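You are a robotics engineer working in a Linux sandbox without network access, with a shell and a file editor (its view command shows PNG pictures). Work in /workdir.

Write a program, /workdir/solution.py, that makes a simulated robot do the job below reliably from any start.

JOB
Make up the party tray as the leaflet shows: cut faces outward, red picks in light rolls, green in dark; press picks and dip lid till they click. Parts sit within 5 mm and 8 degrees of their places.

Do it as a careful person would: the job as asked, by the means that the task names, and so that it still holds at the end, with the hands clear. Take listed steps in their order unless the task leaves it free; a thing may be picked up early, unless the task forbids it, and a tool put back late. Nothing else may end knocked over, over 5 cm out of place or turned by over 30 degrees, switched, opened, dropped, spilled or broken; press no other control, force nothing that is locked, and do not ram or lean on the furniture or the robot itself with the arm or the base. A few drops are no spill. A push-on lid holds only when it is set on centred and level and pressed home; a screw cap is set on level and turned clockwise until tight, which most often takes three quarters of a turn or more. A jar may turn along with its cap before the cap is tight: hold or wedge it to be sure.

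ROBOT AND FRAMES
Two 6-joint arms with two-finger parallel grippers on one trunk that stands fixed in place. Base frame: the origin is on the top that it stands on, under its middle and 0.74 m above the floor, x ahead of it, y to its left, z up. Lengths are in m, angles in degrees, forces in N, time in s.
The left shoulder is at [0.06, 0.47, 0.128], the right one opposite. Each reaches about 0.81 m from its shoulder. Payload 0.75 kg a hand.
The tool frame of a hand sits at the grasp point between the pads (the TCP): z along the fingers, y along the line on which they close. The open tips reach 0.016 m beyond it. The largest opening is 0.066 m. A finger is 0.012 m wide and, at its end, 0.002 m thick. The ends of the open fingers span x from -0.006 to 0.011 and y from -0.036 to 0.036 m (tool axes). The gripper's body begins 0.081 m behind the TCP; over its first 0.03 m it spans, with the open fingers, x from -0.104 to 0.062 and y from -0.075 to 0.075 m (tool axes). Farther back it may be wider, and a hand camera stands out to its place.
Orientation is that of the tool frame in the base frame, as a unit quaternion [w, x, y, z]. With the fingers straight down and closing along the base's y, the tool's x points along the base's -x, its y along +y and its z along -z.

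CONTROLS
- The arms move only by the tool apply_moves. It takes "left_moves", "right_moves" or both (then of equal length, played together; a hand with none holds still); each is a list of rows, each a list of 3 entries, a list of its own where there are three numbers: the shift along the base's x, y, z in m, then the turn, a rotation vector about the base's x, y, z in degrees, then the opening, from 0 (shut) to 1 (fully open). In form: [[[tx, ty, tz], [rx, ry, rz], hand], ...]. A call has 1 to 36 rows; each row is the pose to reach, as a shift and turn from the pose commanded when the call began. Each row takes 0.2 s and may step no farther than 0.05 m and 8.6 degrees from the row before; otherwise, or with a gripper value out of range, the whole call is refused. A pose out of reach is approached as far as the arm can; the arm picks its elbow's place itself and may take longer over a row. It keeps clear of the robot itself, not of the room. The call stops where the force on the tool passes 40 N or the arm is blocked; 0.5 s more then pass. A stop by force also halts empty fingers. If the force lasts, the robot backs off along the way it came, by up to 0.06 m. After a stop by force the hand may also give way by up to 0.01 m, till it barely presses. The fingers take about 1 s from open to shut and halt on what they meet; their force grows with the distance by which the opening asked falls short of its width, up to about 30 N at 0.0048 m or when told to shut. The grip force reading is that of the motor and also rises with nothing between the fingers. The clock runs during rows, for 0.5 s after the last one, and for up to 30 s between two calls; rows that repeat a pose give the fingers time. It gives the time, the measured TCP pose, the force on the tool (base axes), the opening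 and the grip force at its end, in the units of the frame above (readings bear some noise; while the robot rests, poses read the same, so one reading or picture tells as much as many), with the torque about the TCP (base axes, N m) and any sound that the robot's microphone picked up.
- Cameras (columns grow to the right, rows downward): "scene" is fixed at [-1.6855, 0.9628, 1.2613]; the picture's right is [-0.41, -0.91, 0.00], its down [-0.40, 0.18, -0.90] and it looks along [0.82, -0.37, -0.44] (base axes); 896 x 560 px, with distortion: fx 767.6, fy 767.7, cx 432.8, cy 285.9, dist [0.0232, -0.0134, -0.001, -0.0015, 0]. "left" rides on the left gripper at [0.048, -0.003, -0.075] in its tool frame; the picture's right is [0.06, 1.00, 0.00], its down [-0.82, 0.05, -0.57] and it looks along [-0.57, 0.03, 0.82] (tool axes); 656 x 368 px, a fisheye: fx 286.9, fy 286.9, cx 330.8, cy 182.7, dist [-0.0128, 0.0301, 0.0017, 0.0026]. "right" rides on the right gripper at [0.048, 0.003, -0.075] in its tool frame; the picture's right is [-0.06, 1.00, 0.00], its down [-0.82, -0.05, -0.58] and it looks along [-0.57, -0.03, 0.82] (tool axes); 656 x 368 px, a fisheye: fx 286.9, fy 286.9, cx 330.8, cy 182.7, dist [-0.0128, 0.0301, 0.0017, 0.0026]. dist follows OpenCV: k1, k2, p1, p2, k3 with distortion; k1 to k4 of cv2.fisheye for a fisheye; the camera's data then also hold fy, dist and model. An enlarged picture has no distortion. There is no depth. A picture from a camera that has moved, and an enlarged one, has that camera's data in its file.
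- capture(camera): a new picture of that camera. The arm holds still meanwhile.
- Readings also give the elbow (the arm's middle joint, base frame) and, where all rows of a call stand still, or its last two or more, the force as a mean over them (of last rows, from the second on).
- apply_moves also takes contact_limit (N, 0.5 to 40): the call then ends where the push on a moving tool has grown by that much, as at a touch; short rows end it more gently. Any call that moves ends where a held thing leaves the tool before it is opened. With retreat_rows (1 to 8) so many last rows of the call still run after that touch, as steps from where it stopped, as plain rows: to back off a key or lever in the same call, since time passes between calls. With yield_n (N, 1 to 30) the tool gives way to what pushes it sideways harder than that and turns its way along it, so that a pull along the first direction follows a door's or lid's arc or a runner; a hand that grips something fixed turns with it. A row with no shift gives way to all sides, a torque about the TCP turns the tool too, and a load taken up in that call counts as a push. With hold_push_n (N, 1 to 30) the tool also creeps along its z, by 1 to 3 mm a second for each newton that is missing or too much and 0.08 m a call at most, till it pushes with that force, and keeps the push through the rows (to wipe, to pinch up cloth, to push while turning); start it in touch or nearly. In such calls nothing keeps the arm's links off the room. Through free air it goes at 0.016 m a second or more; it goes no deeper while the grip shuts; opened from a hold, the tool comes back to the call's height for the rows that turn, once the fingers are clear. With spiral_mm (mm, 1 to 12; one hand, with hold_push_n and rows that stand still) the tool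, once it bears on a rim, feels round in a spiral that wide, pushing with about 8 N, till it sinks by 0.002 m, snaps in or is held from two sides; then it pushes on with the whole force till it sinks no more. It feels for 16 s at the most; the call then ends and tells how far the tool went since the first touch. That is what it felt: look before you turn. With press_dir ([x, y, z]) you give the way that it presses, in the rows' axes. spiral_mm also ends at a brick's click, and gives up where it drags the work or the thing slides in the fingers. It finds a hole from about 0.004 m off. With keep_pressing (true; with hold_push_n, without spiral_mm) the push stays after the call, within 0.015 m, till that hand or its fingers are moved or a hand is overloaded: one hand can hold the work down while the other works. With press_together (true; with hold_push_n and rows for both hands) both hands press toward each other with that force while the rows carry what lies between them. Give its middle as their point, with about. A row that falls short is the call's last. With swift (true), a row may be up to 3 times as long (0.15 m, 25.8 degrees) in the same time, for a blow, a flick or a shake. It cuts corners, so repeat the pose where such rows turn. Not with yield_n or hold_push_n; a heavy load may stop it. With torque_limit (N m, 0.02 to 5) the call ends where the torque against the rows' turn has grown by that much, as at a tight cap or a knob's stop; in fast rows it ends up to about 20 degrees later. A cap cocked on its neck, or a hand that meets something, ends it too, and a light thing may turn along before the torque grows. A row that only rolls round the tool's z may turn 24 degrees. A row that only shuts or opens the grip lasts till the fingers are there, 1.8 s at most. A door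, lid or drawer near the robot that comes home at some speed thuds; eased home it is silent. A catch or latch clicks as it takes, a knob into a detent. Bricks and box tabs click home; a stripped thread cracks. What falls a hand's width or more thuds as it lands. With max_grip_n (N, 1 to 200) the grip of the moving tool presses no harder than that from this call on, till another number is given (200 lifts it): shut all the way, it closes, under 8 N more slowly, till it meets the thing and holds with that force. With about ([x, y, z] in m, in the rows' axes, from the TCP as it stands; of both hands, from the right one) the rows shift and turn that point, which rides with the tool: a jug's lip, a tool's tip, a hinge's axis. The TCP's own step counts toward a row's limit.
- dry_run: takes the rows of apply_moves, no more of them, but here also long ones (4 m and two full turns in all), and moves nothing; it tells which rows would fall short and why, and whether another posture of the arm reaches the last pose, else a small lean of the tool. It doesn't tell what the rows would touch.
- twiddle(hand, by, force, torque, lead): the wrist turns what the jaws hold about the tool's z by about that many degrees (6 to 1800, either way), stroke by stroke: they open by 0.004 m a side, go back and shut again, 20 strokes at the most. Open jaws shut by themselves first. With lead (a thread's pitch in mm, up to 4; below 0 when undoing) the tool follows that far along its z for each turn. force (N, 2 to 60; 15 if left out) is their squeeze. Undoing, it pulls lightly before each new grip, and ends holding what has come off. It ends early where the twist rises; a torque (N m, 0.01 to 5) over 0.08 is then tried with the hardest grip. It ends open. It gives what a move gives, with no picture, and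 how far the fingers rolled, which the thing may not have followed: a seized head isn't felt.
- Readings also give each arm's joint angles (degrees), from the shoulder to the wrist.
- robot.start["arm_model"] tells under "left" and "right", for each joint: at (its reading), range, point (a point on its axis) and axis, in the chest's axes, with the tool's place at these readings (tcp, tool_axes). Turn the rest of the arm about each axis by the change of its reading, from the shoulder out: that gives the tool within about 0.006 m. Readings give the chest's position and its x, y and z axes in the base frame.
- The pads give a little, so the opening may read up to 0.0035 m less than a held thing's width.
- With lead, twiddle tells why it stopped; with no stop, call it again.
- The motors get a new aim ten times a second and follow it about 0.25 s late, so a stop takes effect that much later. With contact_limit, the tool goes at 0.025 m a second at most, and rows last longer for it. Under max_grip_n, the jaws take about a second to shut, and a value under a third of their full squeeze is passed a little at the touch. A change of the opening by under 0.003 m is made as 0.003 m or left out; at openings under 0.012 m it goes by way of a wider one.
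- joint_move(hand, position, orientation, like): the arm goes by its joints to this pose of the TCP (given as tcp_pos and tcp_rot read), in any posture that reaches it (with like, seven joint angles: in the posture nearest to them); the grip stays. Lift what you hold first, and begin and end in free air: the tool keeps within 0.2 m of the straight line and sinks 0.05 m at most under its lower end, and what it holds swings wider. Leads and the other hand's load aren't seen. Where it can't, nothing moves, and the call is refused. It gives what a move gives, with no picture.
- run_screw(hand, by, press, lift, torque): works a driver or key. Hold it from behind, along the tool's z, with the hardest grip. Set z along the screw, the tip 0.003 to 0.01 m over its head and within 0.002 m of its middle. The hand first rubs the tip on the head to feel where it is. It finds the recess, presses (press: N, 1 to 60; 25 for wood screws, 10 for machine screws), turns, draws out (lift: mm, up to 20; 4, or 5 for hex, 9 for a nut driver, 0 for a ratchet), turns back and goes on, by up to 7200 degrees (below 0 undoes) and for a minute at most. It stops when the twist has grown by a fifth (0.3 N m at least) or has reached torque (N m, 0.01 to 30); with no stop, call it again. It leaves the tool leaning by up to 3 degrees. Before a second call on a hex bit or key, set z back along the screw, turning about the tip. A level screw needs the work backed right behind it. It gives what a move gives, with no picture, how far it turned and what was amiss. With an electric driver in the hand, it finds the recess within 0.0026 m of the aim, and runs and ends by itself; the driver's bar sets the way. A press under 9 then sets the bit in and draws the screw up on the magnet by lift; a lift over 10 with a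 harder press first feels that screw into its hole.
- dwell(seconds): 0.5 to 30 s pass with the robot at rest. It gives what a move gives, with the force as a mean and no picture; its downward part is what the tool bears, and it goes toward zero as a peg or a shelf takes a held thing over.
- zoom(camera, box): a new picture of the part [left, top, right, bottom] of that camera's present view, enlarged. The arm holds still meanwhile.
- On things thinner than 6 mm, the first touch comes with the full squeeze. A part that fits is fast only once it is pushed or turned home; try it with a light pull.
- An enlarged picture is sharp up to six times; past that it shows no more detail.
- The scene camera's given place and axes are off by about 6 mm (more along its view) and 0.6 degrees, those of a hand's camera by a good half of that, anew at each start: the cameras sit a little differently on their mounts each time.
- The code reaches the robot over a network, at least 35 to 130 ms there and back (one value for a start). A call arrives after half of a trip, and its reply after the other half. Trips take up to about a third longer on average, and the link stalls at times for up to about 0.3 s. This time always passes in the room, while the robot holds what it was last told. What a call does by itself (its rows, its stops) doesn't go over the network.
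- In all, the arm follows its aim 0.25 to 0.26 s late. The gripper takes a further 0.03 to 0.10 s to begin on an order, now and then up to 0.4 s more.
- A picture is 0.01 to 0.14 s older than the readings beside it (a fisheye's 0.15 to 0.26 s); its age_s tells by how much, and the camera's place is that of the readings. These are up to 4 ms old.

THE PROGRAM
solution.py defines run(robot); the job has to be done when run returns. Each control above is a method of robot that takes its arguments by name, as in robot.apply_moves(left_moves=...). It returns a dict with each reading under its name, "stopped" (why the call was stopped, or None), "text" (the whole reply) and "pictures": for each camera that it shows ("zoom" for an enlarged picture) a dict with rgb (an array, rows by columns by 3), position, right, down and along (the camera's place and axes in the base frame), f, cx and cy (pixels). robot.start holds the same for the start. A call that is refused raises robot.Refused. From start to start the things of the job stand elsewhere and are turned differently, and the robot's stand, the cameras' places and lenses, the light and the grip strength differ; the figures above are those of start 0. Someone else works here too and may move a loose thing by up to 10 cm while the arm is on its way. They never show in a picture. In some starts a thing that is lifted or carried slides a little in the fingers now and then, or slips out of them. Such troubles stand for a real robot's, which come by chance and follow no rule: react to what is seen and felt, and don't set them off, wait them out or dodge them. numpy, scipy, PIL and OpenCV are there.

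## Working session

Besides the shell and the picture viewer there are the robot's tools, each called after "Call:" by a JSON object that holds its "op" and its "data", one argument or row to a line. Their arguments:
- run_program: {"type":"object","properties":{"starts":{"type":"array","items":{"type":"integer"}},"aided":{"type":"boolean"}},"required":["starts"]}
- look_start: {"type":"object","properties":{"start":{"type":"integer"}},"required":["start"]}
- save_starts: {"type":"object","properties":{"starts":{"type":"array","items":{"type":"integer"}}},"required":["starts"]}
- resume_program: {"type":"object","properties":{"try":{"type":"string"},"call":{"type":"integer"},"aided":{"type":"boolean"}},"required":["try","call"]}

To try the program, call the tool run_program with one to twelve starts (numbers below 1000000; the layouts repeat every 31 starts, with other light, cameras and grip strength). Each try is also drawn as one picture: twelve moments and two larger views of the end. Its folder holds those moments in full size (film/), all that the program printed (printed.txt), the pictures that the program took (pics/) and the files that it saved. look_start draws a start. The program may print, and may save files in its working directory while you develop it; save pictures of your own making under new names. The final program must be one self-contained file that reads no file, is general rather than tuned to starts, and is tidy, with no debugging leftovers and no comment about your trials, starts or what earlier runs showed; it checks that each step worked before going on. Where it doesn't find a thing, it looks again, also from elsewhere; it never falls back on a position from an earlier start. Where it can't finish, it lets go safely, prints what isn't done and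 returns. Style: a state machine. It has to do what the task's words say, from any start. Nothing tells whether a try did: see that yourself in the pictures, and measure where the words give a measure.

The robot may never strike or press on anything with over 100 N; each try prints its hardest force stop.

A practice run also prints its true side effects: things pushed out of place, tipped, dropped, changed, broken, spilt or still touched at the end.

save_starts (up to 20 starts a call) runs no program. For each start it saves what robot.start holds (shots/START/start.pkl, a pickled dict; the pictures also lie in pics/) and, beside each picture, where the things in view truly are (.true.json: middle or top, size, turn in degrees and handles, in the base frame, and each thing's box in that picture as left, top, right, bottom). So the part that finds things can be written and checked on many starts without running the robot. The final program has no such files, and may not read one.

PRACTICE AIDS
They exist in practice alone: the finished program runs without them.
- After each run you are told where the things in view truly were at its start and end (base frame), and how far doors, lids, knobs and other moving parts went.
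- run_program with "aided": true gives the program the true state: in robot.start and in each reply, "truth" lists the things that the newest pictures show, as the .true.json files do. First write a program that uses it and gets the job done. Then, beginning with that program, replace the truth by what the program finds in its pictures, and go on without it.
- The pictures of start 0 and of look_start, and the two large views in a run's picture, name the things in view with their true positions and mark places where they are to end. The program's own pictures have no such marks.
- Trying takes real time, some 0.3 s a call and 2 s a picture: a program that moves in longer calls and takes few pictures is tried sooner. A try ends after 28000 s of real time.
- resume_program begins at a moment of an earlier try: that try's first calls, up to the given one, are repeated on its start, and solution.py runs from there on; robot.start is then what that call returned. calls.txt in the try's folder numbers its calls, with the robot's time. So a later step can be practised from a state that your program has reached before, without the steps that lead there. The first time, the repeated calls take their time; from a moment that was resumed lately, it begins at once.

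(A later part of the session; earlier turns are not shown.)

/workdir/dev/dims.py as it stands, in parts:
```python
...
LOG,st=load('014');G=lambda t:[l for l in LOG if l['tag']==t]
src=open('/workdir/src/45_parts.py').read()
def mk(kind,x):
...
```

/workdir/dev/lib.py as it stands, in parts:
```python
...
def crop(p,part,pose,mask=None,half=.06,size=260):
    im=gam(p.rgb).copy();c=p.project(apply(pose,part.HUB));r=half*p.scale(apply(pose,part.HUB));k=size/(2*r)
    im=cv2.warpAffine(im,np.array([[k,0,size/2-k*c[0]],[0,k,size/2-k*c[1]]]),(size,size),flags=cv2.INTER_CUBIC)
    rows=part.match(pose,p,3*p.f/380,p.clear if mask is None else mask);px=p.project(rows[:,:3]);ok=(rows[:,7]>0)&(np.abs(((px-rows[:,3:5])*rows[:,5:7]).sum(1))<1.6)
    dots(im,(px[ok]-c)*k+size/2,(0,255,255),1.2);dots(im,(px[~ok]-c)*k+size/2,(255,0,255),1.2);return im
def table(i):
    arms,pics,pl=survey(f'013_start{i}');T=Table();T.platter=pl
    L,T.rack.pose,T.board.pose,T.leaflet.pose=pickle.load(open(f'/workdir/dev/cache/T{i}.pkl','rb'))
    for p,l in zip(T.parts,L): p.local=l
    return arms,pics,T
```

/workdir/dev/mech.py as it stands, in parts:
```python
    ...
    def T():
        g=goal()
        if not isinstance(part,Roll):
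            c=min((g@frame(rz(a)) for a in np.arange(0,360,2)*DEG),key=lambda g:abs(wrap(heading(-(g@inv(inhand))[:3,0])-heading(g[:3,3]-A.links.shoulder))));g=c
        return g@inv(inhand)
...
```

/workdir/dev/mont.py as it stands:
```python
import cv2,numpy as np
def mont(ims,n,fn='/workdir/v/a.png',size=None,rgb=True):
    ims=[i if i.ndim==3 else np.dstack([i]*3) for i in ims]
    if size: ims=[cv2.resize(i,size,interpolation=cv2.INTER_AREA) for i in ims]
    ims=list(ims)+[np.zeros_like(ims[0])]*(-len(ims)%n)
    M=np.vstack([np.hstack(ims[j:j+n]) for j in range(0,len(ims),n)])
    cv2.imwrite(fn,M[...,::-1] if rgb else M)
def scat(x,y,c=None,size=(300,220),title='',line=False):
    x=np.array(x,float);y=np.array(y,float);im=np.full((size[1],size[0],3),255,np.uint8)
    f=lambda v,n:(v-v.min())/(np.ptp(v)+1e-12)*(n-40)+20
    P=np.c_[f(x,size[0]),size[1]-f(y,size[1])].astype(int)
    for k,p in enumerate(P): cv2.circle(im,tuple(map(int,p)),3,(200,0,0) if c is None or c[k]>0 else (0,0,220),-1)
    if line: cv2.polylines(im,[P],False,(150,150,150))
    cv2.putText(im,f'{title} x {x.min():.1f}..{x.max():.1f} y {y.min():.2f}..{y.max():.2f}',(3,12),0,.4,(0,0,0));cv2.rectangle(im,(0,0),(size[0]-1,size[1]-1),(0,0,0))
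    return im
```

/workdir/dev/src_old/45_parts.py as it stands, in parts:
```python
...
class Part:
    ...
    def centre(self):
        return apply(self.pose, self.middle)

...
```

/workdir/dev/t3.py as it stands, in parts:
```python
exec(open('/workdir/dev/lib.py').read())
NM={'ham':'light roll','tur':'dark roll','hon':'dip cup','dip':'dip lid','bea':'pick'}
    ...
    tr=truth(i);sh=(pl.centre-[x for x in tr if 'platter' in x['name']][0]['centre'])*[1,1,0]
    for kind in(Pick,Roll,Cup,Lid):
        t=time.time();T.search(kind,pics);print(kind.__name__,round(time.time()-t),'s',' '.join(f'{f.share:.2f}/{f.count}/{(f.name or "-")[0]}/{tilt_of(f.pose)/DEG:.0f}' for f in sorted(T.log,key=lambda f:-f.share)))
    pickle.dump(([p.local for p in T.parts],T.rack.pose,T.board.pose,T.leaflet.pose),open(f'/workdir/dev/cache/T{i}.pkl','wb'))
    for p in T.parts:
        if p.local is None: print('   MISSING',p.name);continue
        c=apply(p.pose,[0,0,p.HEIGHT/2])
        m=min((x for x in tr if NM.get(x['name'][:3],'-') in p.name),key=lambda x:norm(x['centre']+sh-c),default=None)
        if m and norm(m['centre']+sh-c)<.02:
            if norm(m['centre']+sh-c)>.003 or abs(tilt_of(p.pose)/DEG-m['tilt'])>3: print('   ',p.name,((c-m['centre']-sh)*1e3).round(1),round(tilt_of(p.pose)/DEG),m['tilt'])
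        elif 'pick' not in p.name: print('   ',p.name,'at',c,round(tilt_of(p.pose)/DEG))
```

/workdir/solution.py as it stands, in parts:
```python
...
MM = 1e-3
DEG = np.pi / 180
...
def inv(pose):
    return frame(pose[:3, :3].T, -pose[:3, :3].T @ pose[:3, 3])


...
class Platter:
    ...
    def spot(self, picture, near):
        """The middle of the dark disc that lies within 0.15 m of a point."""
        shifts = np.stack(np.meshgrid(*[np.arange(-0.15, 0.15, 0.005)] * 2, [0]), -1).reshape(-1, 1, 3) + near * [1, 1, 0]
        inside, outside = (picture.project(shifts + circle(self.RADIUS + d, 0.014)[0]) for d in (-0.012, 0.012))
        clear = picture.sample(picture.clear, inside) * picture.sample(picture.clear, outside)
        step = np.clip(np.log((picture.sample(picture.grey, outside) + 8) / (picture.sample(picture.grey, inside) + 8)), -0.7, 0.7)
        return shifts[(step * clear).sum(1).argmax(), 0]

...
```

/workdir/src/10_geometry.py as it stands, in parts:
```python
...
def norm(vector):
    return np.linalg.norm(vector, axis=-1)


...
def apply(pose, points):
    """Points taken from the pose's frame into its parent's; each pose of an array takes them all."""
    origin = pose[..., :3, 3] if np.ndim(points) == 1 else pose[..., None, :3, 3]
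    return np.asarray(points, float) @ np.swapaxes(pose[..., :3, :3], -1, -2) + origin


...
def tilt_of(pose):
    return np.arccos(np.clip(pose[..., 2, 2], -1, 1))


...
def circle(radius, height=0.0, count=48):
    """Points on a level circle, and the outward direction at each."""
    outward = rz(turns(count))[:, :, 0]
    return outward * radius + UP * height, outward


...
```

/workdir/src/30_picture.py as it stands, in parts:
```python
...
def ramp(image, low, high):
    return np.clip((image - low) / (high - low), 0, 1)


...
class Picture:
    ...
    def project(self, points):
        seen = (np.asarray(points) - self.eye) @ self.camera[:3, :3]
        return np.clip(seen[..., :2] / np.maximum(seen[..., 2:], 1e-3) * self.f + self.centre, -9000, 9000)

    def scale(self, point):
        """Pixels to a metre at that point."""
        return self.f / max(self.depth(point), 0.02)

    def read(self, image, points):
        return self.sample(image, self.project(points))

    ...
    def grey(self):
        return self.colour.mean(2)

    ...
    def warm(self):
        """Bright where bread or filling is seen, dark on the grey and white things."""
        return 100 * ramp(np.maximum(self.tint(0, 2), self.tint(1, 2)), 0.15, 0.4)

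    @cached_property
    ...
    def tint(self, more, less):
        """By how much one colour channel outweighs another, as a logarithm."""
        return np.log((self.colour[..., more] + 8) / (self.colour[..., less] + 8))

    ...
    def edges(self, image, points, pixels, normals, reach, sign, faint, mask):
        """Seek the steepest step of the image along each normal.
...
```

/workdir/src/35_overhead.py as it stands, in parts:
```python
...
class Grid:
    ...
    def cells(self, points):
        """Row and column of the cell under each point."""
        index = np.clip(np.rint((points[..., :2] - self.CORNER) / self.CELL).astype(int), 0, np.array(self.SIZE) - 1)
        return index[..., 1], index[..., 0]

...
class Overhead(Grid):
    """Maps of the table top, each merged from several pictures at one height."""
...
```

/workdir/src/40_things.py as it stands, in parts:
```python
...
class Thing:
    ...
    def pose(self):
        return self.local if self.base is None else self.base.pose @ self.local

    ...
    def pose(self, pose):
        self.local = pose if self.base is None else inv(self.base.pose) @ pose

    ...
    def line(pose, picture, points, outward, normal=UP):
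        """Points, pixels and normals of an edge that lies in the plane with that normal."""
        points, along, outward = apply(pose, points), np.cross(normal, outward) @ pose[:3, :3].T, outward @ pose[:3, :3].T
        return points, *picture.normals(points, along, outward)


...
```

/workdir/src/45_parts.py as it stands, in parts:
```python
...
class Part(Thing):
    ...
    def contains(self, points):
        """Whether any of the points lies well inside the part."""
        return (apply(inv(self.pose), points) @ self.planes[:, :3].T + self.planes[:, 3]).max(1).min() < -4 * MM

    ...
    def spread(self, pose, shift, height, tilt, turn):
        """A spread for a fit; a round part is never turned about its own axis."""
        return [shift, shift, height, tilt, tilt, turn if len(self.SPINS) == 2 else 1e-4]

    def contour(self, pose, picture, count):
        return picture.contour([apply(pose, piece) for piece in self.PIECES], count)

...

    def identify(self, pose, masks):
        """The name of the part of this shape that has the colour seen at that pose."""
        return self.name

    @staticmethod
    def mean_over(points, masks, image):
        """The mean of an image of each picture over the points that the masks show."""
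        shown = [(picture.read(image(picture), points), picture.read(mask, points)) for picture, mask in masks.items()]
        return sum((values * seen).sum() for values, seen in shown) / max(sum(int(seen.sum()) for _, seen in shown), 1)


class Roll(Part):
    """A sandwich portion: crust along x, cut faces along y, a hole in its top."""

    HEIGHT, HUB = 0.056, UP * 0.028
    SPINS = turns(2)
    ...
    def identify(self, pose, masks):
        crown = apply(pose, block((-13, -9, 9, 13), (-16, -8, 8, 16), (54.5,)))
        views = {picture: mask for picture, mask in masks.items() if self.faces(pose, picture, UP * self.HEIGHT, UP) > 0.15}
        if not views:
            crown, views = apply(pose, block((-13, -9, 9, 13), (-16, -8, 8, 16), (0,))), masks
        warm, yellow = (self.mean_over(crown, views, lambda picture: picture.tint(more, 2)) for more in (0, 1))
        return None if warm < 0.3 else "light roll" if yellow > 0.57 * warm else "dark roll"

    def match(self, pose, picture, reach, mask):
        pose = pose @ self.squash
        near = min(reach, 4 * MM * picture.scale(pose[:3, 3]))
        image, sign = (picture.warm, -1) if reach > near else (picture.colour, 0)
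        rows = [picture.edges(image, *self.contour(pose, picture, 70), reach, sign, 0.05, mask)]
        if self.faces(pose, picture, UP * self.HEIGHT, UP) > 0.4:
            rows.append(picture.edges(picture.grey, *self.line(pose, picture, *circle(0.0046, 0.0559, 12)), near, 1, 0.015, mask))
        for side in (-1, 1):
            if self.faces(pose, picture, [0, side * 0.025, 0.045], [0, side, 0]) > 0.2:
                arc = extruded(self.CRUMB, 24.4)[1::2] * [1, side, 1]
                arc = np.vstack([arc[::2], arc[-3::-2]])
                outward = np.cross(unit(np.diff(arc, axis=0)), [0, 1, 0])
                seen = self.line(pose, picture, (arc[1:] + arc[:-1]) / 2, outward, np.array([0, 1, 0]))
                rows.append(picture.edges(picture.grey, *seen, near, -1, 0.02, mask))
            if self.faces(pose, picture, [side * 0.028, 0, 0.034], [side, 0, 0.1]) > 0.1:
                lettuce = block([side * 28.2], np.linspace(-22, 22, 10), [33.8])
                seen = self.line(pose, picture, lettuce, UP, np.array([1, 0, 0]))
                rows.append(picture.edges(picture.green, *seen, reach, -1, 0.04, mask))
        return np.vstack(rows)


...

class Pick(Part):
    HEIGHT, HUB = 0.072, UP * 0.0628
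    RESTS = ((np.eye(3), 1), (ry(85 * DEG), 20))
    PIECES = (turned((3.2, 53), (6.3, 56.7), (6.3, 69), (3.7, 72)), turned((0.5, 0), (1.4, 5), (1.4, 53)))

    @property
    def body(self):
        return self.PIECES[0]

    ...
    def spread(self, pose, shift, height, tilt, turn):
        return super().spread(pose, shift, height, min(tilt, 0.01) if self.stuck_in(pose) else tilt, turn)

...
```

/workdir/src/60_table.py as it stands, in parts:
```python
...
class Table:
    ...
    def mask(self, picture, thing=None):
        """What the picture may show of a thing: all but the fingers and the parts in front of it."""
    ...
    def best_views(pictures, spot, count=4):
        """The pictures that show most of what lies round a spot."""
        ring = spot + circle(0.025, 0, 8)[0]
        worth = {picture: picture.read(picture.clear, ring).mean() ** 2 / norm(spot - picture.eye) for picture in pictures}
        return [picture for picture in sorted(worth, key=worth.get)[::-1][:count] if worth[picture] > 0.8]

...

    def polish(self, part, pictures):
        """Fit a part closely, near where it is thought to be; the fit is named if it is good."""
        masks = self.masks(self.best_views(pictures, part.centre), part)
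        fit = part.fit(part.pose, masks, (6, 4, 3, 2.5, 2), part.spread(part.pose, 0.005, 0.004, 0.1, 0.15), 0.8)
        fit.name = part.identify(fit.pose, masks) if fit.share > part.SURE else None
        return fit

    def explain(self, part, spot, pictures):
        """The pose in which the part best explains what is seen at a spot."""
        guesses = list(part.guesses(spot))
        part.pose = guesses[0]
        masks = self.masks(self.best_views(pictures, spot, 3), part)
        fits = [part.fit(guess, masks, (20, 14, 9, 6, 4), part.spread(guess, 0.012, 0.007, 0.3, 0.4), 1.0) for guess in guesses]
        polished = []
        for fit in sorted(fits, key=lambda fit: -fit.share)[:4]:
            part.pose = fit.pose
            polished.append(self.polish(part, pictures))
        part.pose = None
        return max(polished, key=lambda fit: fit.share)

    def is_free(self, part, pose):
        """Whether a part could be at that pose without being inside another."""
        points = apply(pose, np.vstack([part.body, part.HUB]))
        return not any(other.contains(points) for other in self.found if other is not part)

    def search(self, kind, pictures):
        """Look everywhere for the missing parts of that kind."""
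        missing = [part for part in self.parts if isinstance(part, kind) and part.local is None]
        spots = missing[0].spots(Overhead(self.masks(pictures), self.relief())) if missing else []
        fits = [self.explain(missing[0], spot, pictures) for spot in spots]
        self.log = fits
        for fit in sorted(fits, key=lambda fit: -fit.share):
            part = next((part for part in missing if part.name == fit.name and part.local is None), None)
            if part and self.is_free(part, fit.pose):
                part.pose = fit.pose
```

View /workdir/v/b.png

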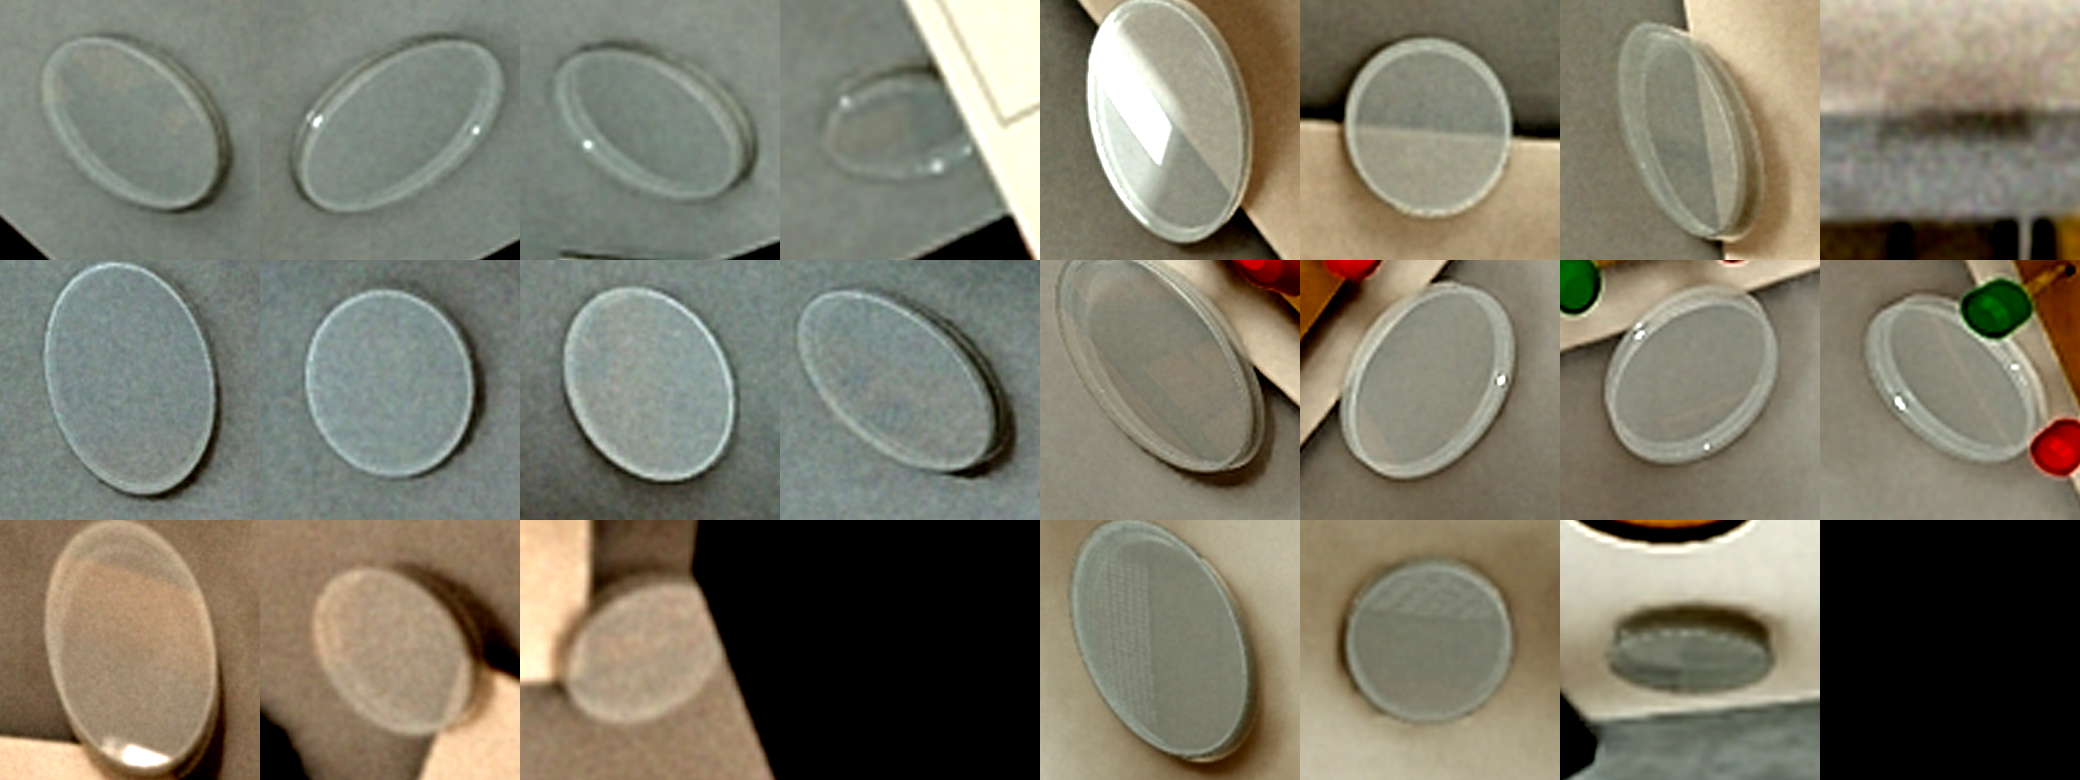

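View /workdir/v/a.png

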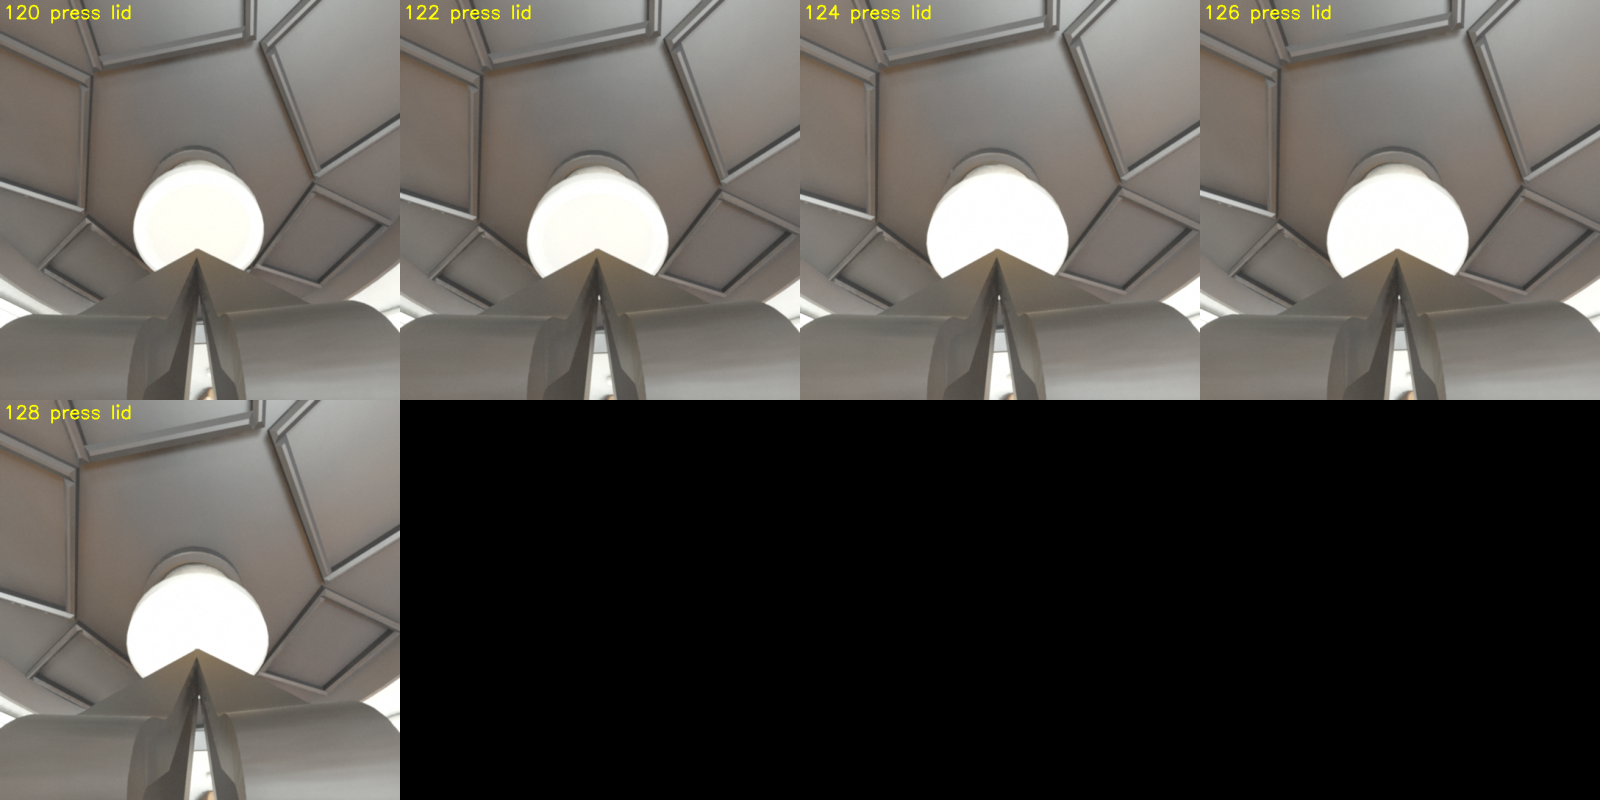

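```bash
cd /workdir && python3 - <<'EOF'
s=open('src/45_parts.py').read()
old=s[s.index('''    def match(self, pose, picture, reach, mask):
        return picture.edges(picture.colour, *self.contour(pose, picture, 80)'''):s.index('class Pick(Part)')]
new='''    def identify(self, pose, masks):
        top = apply(pose, circle(0.018, self.HEIGHT, 12)[0])
        self.tone = self.mean_over(top, masks, lambda picture: picture.grey / np.median(picture.grey[picture.clear > 0]))
        return self.name if self.tone > 0.6 else None

    def match(self, pose, picture, reach, mask):
        points, pixels, normals = self.contour(pose, picture, 60)
        skirt = apply(inv(pose), points)[:, 2] < 0.005
        near = min(reach, 2 * MM * picture.scale(pose[:3, 3]))
        top = self.line(pose, picture, *circle(0.0285, 0.0095, 70))
        return np.vstack([picture.edges(picture.colour, *top, reach, 0, 0.012, mask),
                          picture.edges(picture.colour, points[skirt], pixels[skirt], normals[skirt], near, 0, 0.03, mask)])


'''
s=s.replace(old,new)
open('src/45_parts.py','w').write(s)
s=open('src/60_table.py').read()
old=s[s.index('    def polish(self'):]
new='''    def polish(self, part, pictures):
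        """Fit a part closely, near where it is thought to be; the fit gets a name if it is good."""
        masks = self.masks(self.best_views(pictures, part.centre), part)
        fit = part.fit(part.pose, masks, (6, 4, 3, 2.5, 2), part.spread(part.pose, 0.005, 0.004, 0.1, 0.15), 0.8)
        fit.name = part.identify(fit.pose, masks) if fit.share > part.SURE and fit.count > 70 else None
        fit.merit = fit.share + 0.12 * (tilt_of(fit.pose) < 30 * DEG)
        fit.tone=getattr(part,'tone',0)
        return fit

    def explain(self, part, spot, pictures):
        """The pose in which the part best explains what is seen at a spot."""
        guesses = list(part.guesses(spot))
        part.pose = guesses[0]
        masks = self.masks(self.best_views(pictures, spot, 3), part)
        fits = [part.fit(guess, masks, (20, 14, 9, 6, 4), part.spread(guess, 0.012, 0.007, 0.3, 0.4), 1.0) for guess in guesses]
        fits.sort(key=lambda fit: -fit.share)
        upright = [fit for fit in fits[3:] if tilt_of(fit.pose) < 30 * DEG]
        polished = []
        for fit in fits[:3] + upright[:2]:
            part.pose = fit.pose
            polished.append(self.polish(part, pictures))
        part.pose = None
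        return max(polished, key=lambda fit: fit.merit)

    def is_possible(self, part, pose):
        """Whether a part at that pose rests on something and is not inside another part."""
        relief, corners = self.relief(part), apply(pose, part.corners)
        gap = np.min(corners[:, 2] - relief.tops[relief.cells(corners)][:, -1])
        points = apply(pose, np.vstack([part.body, part.HUB]))
        return gap < 0.009 and not any(other.contains(points) for other in self.found if other is not part)

    def search(self, kind, pictures):
        """Look everywhere for the missing parts of that kind, and again as long as some turn up."""
        missing = [part for part in self.parts if isinstance(part, kind) and part.local is None]
        spots = missing[0].spots(Overhead(self.masks(pictures), self.relief())) if missing else []
        fits = [self.explain(missing[0], spot, pictures) for spot in spots]
        self.log += fits
        for fit in sorted(fits, key=lambda fit: -fit.merit):
            part = next((part for part in missing if part.name == fit.name and part.local is None), None)
            if part and self.is_possible(part, fit.pose):
                part.pose = fit.pose
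        if any(part.local is not None for part in missing):
            self.search(kind, pictures)


'''
s=s.replace(old,new)
open('src/60_table.py','w').write(s)
s=open('dev/t3.py').read()
s=s.replace("(Pick,Roll,Cup,Lid)","(Roll,Cup,Pick,Lid)").replace("t=time.time();T.search","t=time.time();T.log=[];T.search").replace("/DEG:.0f}'","/DEG:.0f}'+(f'/{f.tone:.2f}' if f.tone else '')").replace("key=lambda f:-f.share)))","key=lambda f:-f.merit)[:8 if kind in(Roll,Pick) else 5]))").replace(">.003 or abs",">.0065 or abs")
open('dev/t3.py','w').write(s)
EOF
export OMP_NUM_THREADS=1 OPENBLAS_NUM_THREADS=1; (python3 dev/t3.py 0 1 6 8 >/tmp/a.txt 2>&1 & python3 dev/t3.py 12 16 23 26 >/tmp/b.txt 2>&1; wait); cat /tmp/a.txt /tmp/b.txt
```

```text
START 0
Roll 8 s 0.97/364/l/0 0.90/365/d/1 0.85/283/l/2 0.85/322/d/13 0.84/328/l/1 0.80/322/d/17 0.40/104/-/21 0.27/102/-/7
Cup 4 s 0.92/282/d/0 0.92/281/d/0 0.68/94/d/82 0.48/156/-/66 0.36/148/-/14
Pick 6 s 0.87/186/r/0 0.84/166/r/0 0.81/177/r/0 0.79/159/g/0 0.75/157/g/0 0.70/148/g/0 0.50/108/-/0 0.57/169/-/98
Lid 2 s 0.70/273/d/1/0.97 0.68/271/-/13/0.46 0.66/265/-/3/0.48 0.63/246/-/6/0.44 0.63/250/d/2/0.65
    green pick [ 6.9  1.4 -3.7] 0 2
START 1
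Roll 16 s 0.96/354/l/1 0.94/347/d/1 0.89/337/d/2 0.87/306/d/20 0.86/285/l/24 0.85/355/l/1 0.35/107/-/26 0.34/35/-/10
Cup 4 s 0.87/362/d/2 0.86/358/d/2 0.81/85/d/86 0.56/121/d/95 0.54/119/-/85
Pick 6 s 0.83/172/g/0 0.72/151/r/0 0.72/152/g/0 0.70/149/g/0 0.67/143/r/0 0.63/132/r/0 0.53/113/-/0 0.43/92/-/0
Lid 2 s 0.86/337/d/22/1.23 0.73/289/-/14/0.41 0.68/266/-/6/0.59 0.66/256/-/6/0.47 0.66/262/-/6/0.57
    red pick [-0.6  0.8 -7.1] 0 2
START 6
Roll 8 s 0.95/338/l/0 0.89/264/d/1 0.84/305/l/2 0.82/227/l/1 0.80/314/d/13 0.80/229/d/3 0.36/135/-/15 0.34/131/-/15
Cup 4 s 0.86/321/d/2 0.86/321/d/2 0.67/94/d/10 0.52/113/-/84 0.48/151/-/78
Pick 6 s 0.92/184/r/0 0.91/201/g/0 0.90/194/r/0 0.89/185/g/0 0.88/190/r/0 0.84/183/g/0 0.57/123/-/0 0.54/119/-/0
Lid 2 s 0.83/294/d/0/1.04 0.70/278/-/4/0.44 0.66/265/-/15/0.45 0.62/244/-/5/0.56 0.61/242/-/7/0.46
START 8
Roll 8 s 0.95/353/d/1 0.92/351/l/0 0.91/274/l/14 0.90/361/d/19 0.90/308/l/1 0.83/317/d/2 0.42/151/-/20 0.32/120/-/14
Cup 3 s 0.88/222/d/80 0.56/191/d/81 0.53/117/-/82 0.48/152/-/68 0.34/136/-/21
Pick 5 s 0.92/195/r/0 0.89/190/g/0 0.88/186/g/0 0.88/175/r/0 0.87/188/r/0 0.74/156/g/0 0.53/111/-/0 0.49/99/-/0
Lid 2 s 0.92/358/d/3/1.07 0.71/286/-/12/0.43 0.65/259/-/3/0.45 0.63/248/-/6/0.48 0.63/251/d/3/0.64
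    dip lid [-1.2  2.2 -1.2] 3 0
START 12
Roll 8 s 0.95/348/d/2 0.90/309/l/8 0.90/334/l/1 0.84/339/d/13 0.81/228/d/1 0.81/316/l/2 0.37/135/-/12 0.34/129/-/5
Cup 4 s 0.75/306/d/4 0.75/306/d/4 0.48/104/-/87 0.46/102/-/77 0.29/120/-/7
Pick 6 s 0.94/188/r/0 0.85/180/r/0 0.84/172/r/0 0.82/173/g/0 0.78/170/g/0 0.77/157/g/0 0.44/91/-/0 0.44/91/-/0
Lid 2 s 0.82/302/d/14/0.94 0.70/281/-/16/0.42 0.65/260/-/3/0.45 0.62/243/-/5/0.48 0.61/244/-/2/0.59
    dip cup [-3.3  2.9  2. ] 4 0
    light roll [ 1.5  3.  -1. ] 8 15
    green pick [-2.9  0.1  6. ] 0 2
START 16
Roll 9 s 0.97/349/l/2 0.91/353/d/12 0.91/335/l/17 0.90/345/d/1 0.87/334/d/3 0.87/244/l/169 0.37/142/-/14 0.37/148/-/8
Cup 4 s 0.92/359/d/21 0.92/358/d/21 0.57/121/d/99 0.51/101/-/85 0.48/106/-/92
Pick 6 s 0.95/202/r/0 0.89/185/r/0 0.89/193/r/0 0.88/189/g/0 0.88/181/g/0 0.88/183/g/0 0.46/99/-/0 0.44/97/-/0
Lid 2 s 0.94/368/d/1/1.10 0.71/283/-/14/0.41 0.67/267/-/5/0.53 0.64/253/d/4/0.61 0.63/246/-/8/0.35
    light roll [-6.8 -1.   0.2] 169 18
START 23
Roll 8 s 0.94/381/l/12 0.93/353/l/2 0.88/325/d/0 0.87/341/d/0 0.80/235/d/13 0.69/256/l/14 0.38/142/-/6 0.25/87/-/19
Cup 3 s 0.92/384/d/23 0.91/382/d/24 0.64/35/-/63 0.57/121/d/93 0.40/165/-/18
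Pick 5 s 0.95/197/r/0 0.93/195/g/0 0.93/193/r/0 0.92/192/r/0 0.90/194/g/0 0.82/170/g/0 0.51/110/-/0 0.50/104/-/0
Lid 2 s 0.89/236/d/12/1.11 0.71/283/-/10/0.41 0.67/265/-/4/0.59 0.66/262/-/3/0.45 0.65/259/-/4/0.37
    dip cup [-1.  -0.3 -0.7] 23 19
    light roll [ 1.6  1.8 -0.3] 14 25
START 26
Roll 8 s 0.95/343/d/3 0.93/334/d/1 0.89/238/l/12 0.83/277/l/6 0.77/313/l/12 0.77/269/d/2 0.42/149/-/10 0.35/125/-/14
Cup 3 s 0.85/349/d/2 0.85/349/d/2 0.84/59/-/95 0.52/107/-/64 0.51/112/-/77
Pick 6 s 0.93/186/r/0 0.91/189/g/0 0.90/184/r/0 0.89/187/g/0 0.88/185/r/0 0.88/185/g/0 0.60/121/r/0 0.54/111/-/0
Lid 2 s 0.95/280/d/2/1.38 0.68/271/-/17/0.47 0.68/271/-/3/0.50 0.65/257/d/5/0.67 0.64/249/-/7/0.54
    light roll [4.7 5.  0.2] 12 14
    light roll [3.9 5.3 2.2] 6 15
```

```bash
cd /workdir && sed -i 's/self.tone > 0.6 /self.tone > 0.7 /' src/45_parts.py && cat > dev/t8.py <<'EOF'
exec(open('/workdir/dev/lib.py').read())
ims=[]
for i,c in((16,(.32,.45)),(23,(.50,.43)),(12,(.33,.47))):
    arms,pics,T=table(i);p=min((p for p in T.parts if isinstance(p,Roll)),key=lambda p:norm(p.centre[:2]-c))
    V=T.best_views(pics,p.centre);print(i,p.centre,tilt_of(p.pose)/DEG,len(V),[pics.index(v) for v in V])
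    ims+=[crop(v,p,p.pose,T.mask(v,p),size=400) for v in V]+[np.zeros((400,400,3),np.uint8)]*(4-len(V))
mont(ims,4)
EOF
python3 dev/t8.py
```

```text
16 [0.327 0.451 0.033] 169.31521263608838 4 [0, 2, 5, 1]
23 [0.498 0.431 0.034] 14.311562693201868 4 [1, 0, 2, 5]
12 [0.337 0.467 0.034] 7.80431266961266 4 [1, 0, 2, 5]
```

View /workdir/v/a.png

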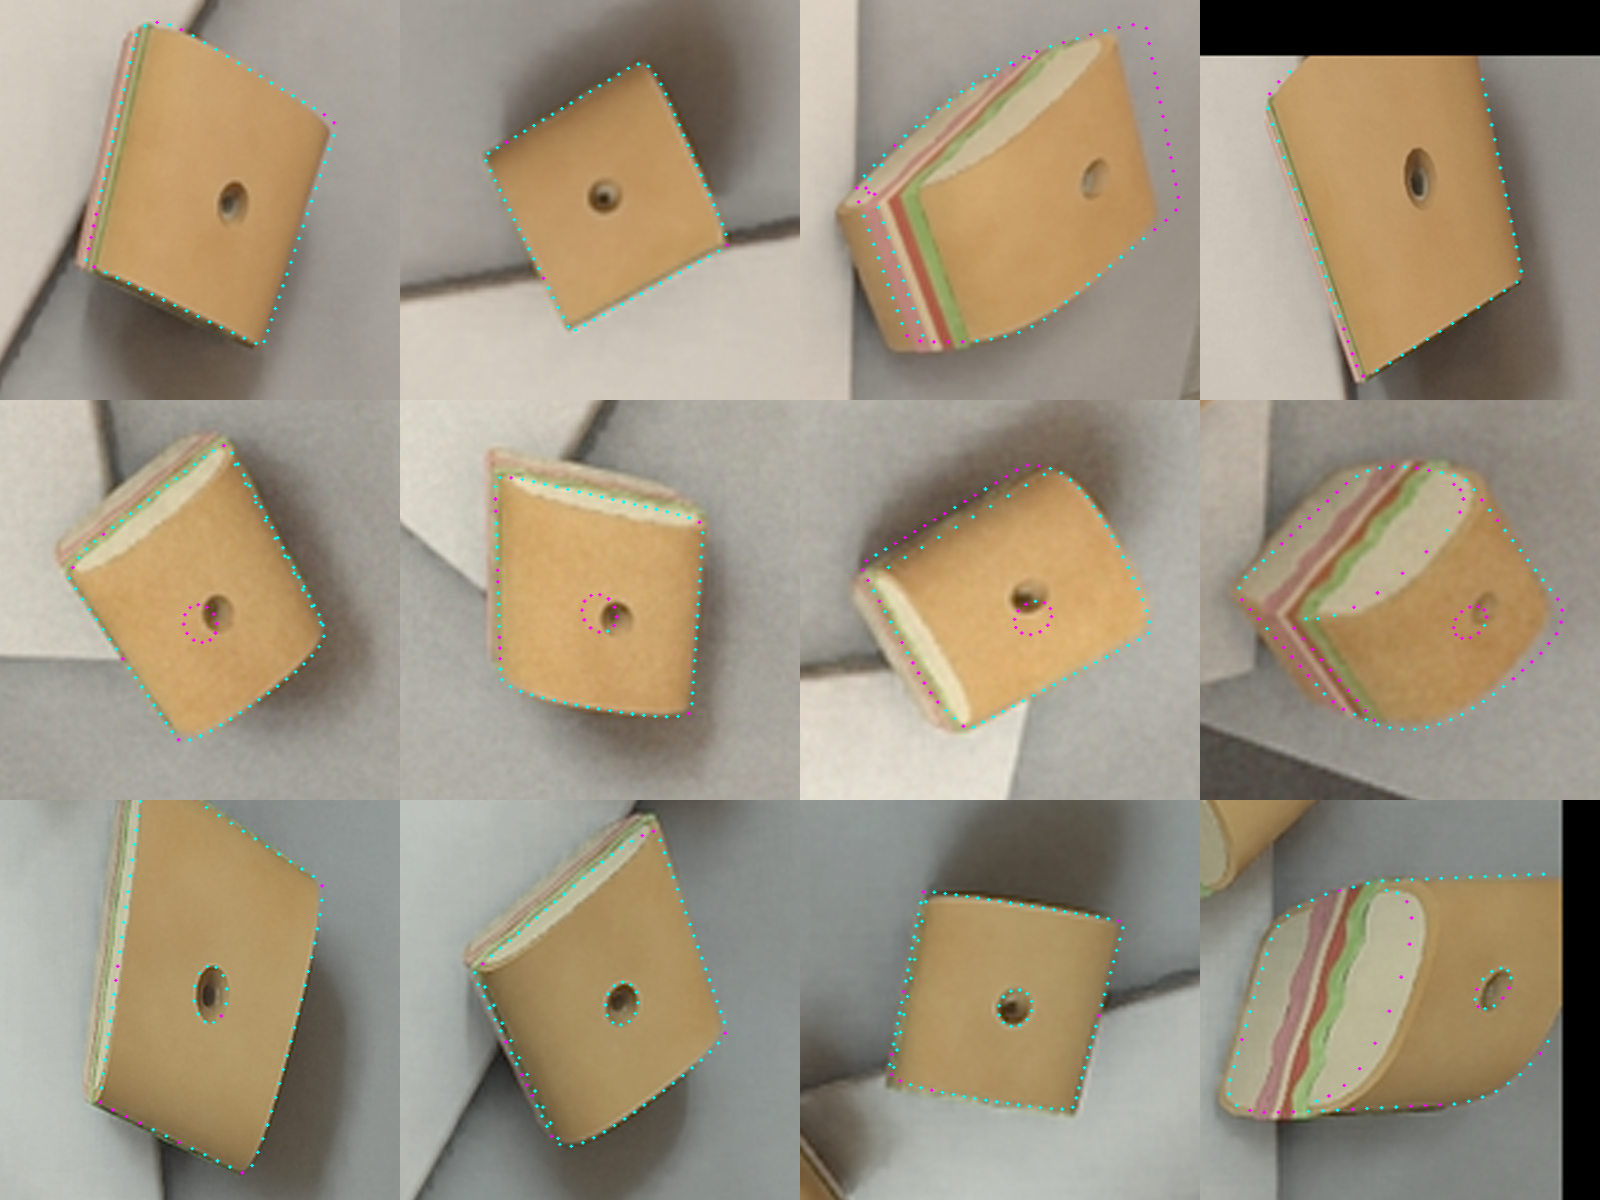

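```bash
cd /workdir && cat > dev/t9.py <<'EOF'
exec(open('/workdir/dev/lib.py').read())
ims=[]
for i,c in((16,(.32,.45)),(23,(.50,.43)),(12,(.33,.47))):
    arms,pics,T=table(i);p=min((p for p in T.parts if isinstance(p,Roll)),key=lambda p:norm(p.centre[:2]-c))
    for v in T.best_views(pics,p.centre):
        c=v.project(p.centre);r=.06*v.scale(p.centre);k=150/r
        ch=np.maximum(v.tint(0,2),v.tint(1,2));ch=np.maximum(ch,v.tint(0,1))
        im=cv2.applyColorMap(np.uint8(255*ramp(ch,-.1,.5)),cv2.COLORMAP_TURBO)[...,::-1]
        ims.append(cv2.warpAffine(np.ascontiguousarray(im),np.array([[k,0,150-k*c[0]],[0,k,150-k*c[1]]]),(300,300),flags=cv2.INTER_CUBIC))
mont(ims,4)
EOF
python3 dev/t9.py
```

```text
(no output)
```

View /workdir/v/a.png

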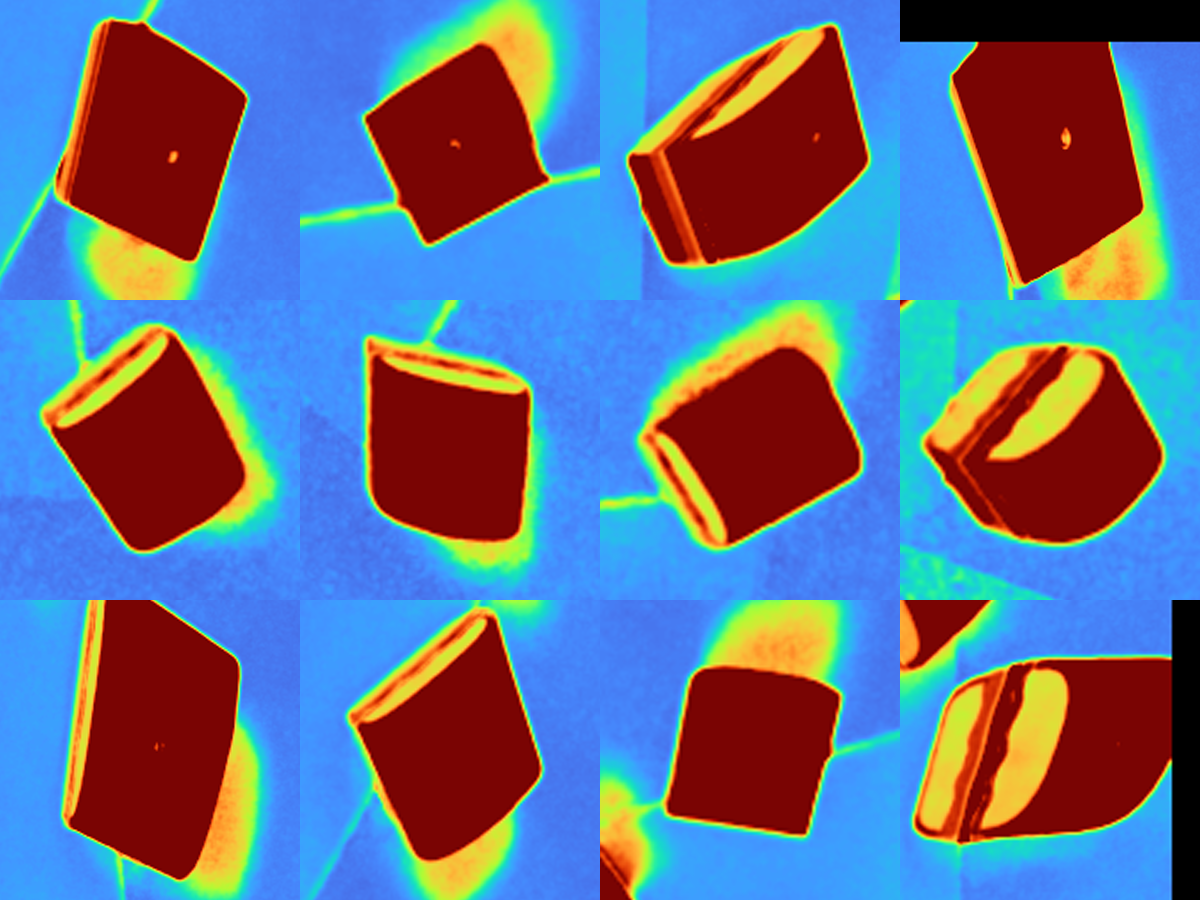

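```bash
cd /workdir && python3 - <<'EOF'
s=open('src/30_picture.py').read()
s=s.replace('''        return 100 * ramp(np.maximum(self.tint(0, 2), self.tint(1, 2)), 0.15, 0.4)
''','''        chroma = np.max([self.tint(0, 2), self.tint(1, 2), self.tint(0, 1)], 0)
        return 120 * ramp(chroma, 0.09, 0.26) + 50 * ramp(chroma, 0.3, 0.55)

    @cached_property
    def vivid(self):
        return np.dstack([self.colour, self.warm])
''')
open('src/30_picture.py','w').write(s)
s=open('src/45_parts.py').read()
s=s.replace('''        image, sign = (picture.warm, -1) if reach > near else (picture.colour, 0)
''','''        image, sign = (picture.warm, -1) if reach > near else (picture.vivid if reach > picture.f / 170 else picture.colour, 0)
''')
open('src/45_parts.py','w').write(s)
s=open('dev/t3.py').read()
s=s.replace("for kind in(Roll,Cup,Pick,Lid)","for kind in eval(os.environ.get('K','Roll,Cup,Pick,Lid'))").replace("if p.local is None: print('   MISSING',p.name);continue","if p.local is None:\n            if 'K' not in os.environ: print('   MISSING',p.name)\n            continue").replace("    pickle.dump(","    if 'K' not in os.environ: pickle.dump(")
open('dev/t3.py','w').write(s)
EOF
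cat > dev/all8.sh <<'EOF'
export OMP_NUM_THREADS=1 OPENBLAS_NUM_THREADS=1; (python3 $1 0 1 6 8 >/tmp/a.txt 2>&1 & python3 $1 12 16 23 26 >/tmp/b.txt 2>&1; wait); cat /tmp/a.txt /tmp/b.txt
EOF
K=Roll, bash dev/all8.sh dev/t3.py
```

```text
START 0
Roll 8 s 0.95/358/l/0 0.90/364/d/1 0.87/329/d/13 0.85/333/l/2 0.84/280/l/1 0.79/319/d/16 0.32/76/-/21 0.30/112/-/14
START 1
Roll 16 s 0.94/349/l/1 0.92/339/d/0 0.89/336/d/2 0.87/290/l/24 0.85/299/d/20 0.82/342/l/0 0.35/95/-/21 0.33/126/-/14
START 6
Roll 8 s 0.94/336/l/0 0.90/266/d/1 0.83/326/d/14 0.81/226/l/1 0.81/304/l/2 0.77/232/d/1 0.35/132/-/17 0.29/109/-/17
START 8
Roll 8 s 0.95/353/d/1 0.91/360/l/1 0.91/283/l/15 0.89/359/d/20 0.88/301/l/1 0.85/324/d/1 0.41/150/-/16 0.40/145/-/20
START 12
Roll 8 s 0.96/354/d/2 0.87/299/l/8 0.87/324/l/1 0.84/339/d/14 0.81/318/l/2 0.79/222/d/0 0.33/109/-/19 0.32/113/-/12
    light roll [ 1.5  3.1 -0.1] 8 15
START 16
Roll 8 s 0.95/341/l/2 0.92/337/l/17 0.91/348/d/1 0.89/345/d/14 0.89/312/l/19 0.86/342/d/2 0.42/159/-/26 0.38/143/-/4
START 23
Roll 8 s 0.92/374/l/13 0.91/345/l/1 0.89/325/d/0 0.86/340/d/0 0.80/236/d/13 0.75/301/l/10 0.40/149/-/5 0.24/82/-/22
    light roll [-1.3  0.5  0.3] 10 25
START 26
Roll 8 s 0.93/332/d/1 0.92/237/l/11 0.87/323/d/1 0.84/288/l/13 0.79/274/d/1 0.75/304/l/12 0.37/136/-/9 0.40/122/-/159
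    light roll [4.9 5.  0.8] 11 14
```

```bash
cd /workdir && ls runs/013_start23; cat > dev/t8.py <<'EOF'
exec(open('/workdir/dev/lib.py').read())
ims=[]
for i,c in((23,(.50,.43)),(12,(.33,.47))):
    arms,pics,T=table(i);p=min((p for p in T.parts if isinstance(p,Roll)),key=lambda p:norm(p.centre[:2]-c))
    s=p.centre;p.pose=None;f=T.explain(p,s,pics);p.pose=f.pose
    V=T.best_views(pics,p.centre);print(i,p.centre,tilt_of(p.pose)/DEG,len(V),[pics.index(v) for v in V])
    ims+=[crop(v,p,p.pose,T.mask(v,p),size=400) for v in V]+[np.zeros((400,400,3),np.uint8)]*(4-len(V))
mont(ims,4)
EOF
python3 dev/t8.py
```

```text
calls.txt
film
film.png
log.pkl
pics
printed.txt
solution.py
23 [0.495 0.429 0.034] 10.359869831606712 4 [1, 0, 2, 5]
12 [0.337 0.467 0.035] 7.656893247218591 4 [1, 0, 2, 5]
```

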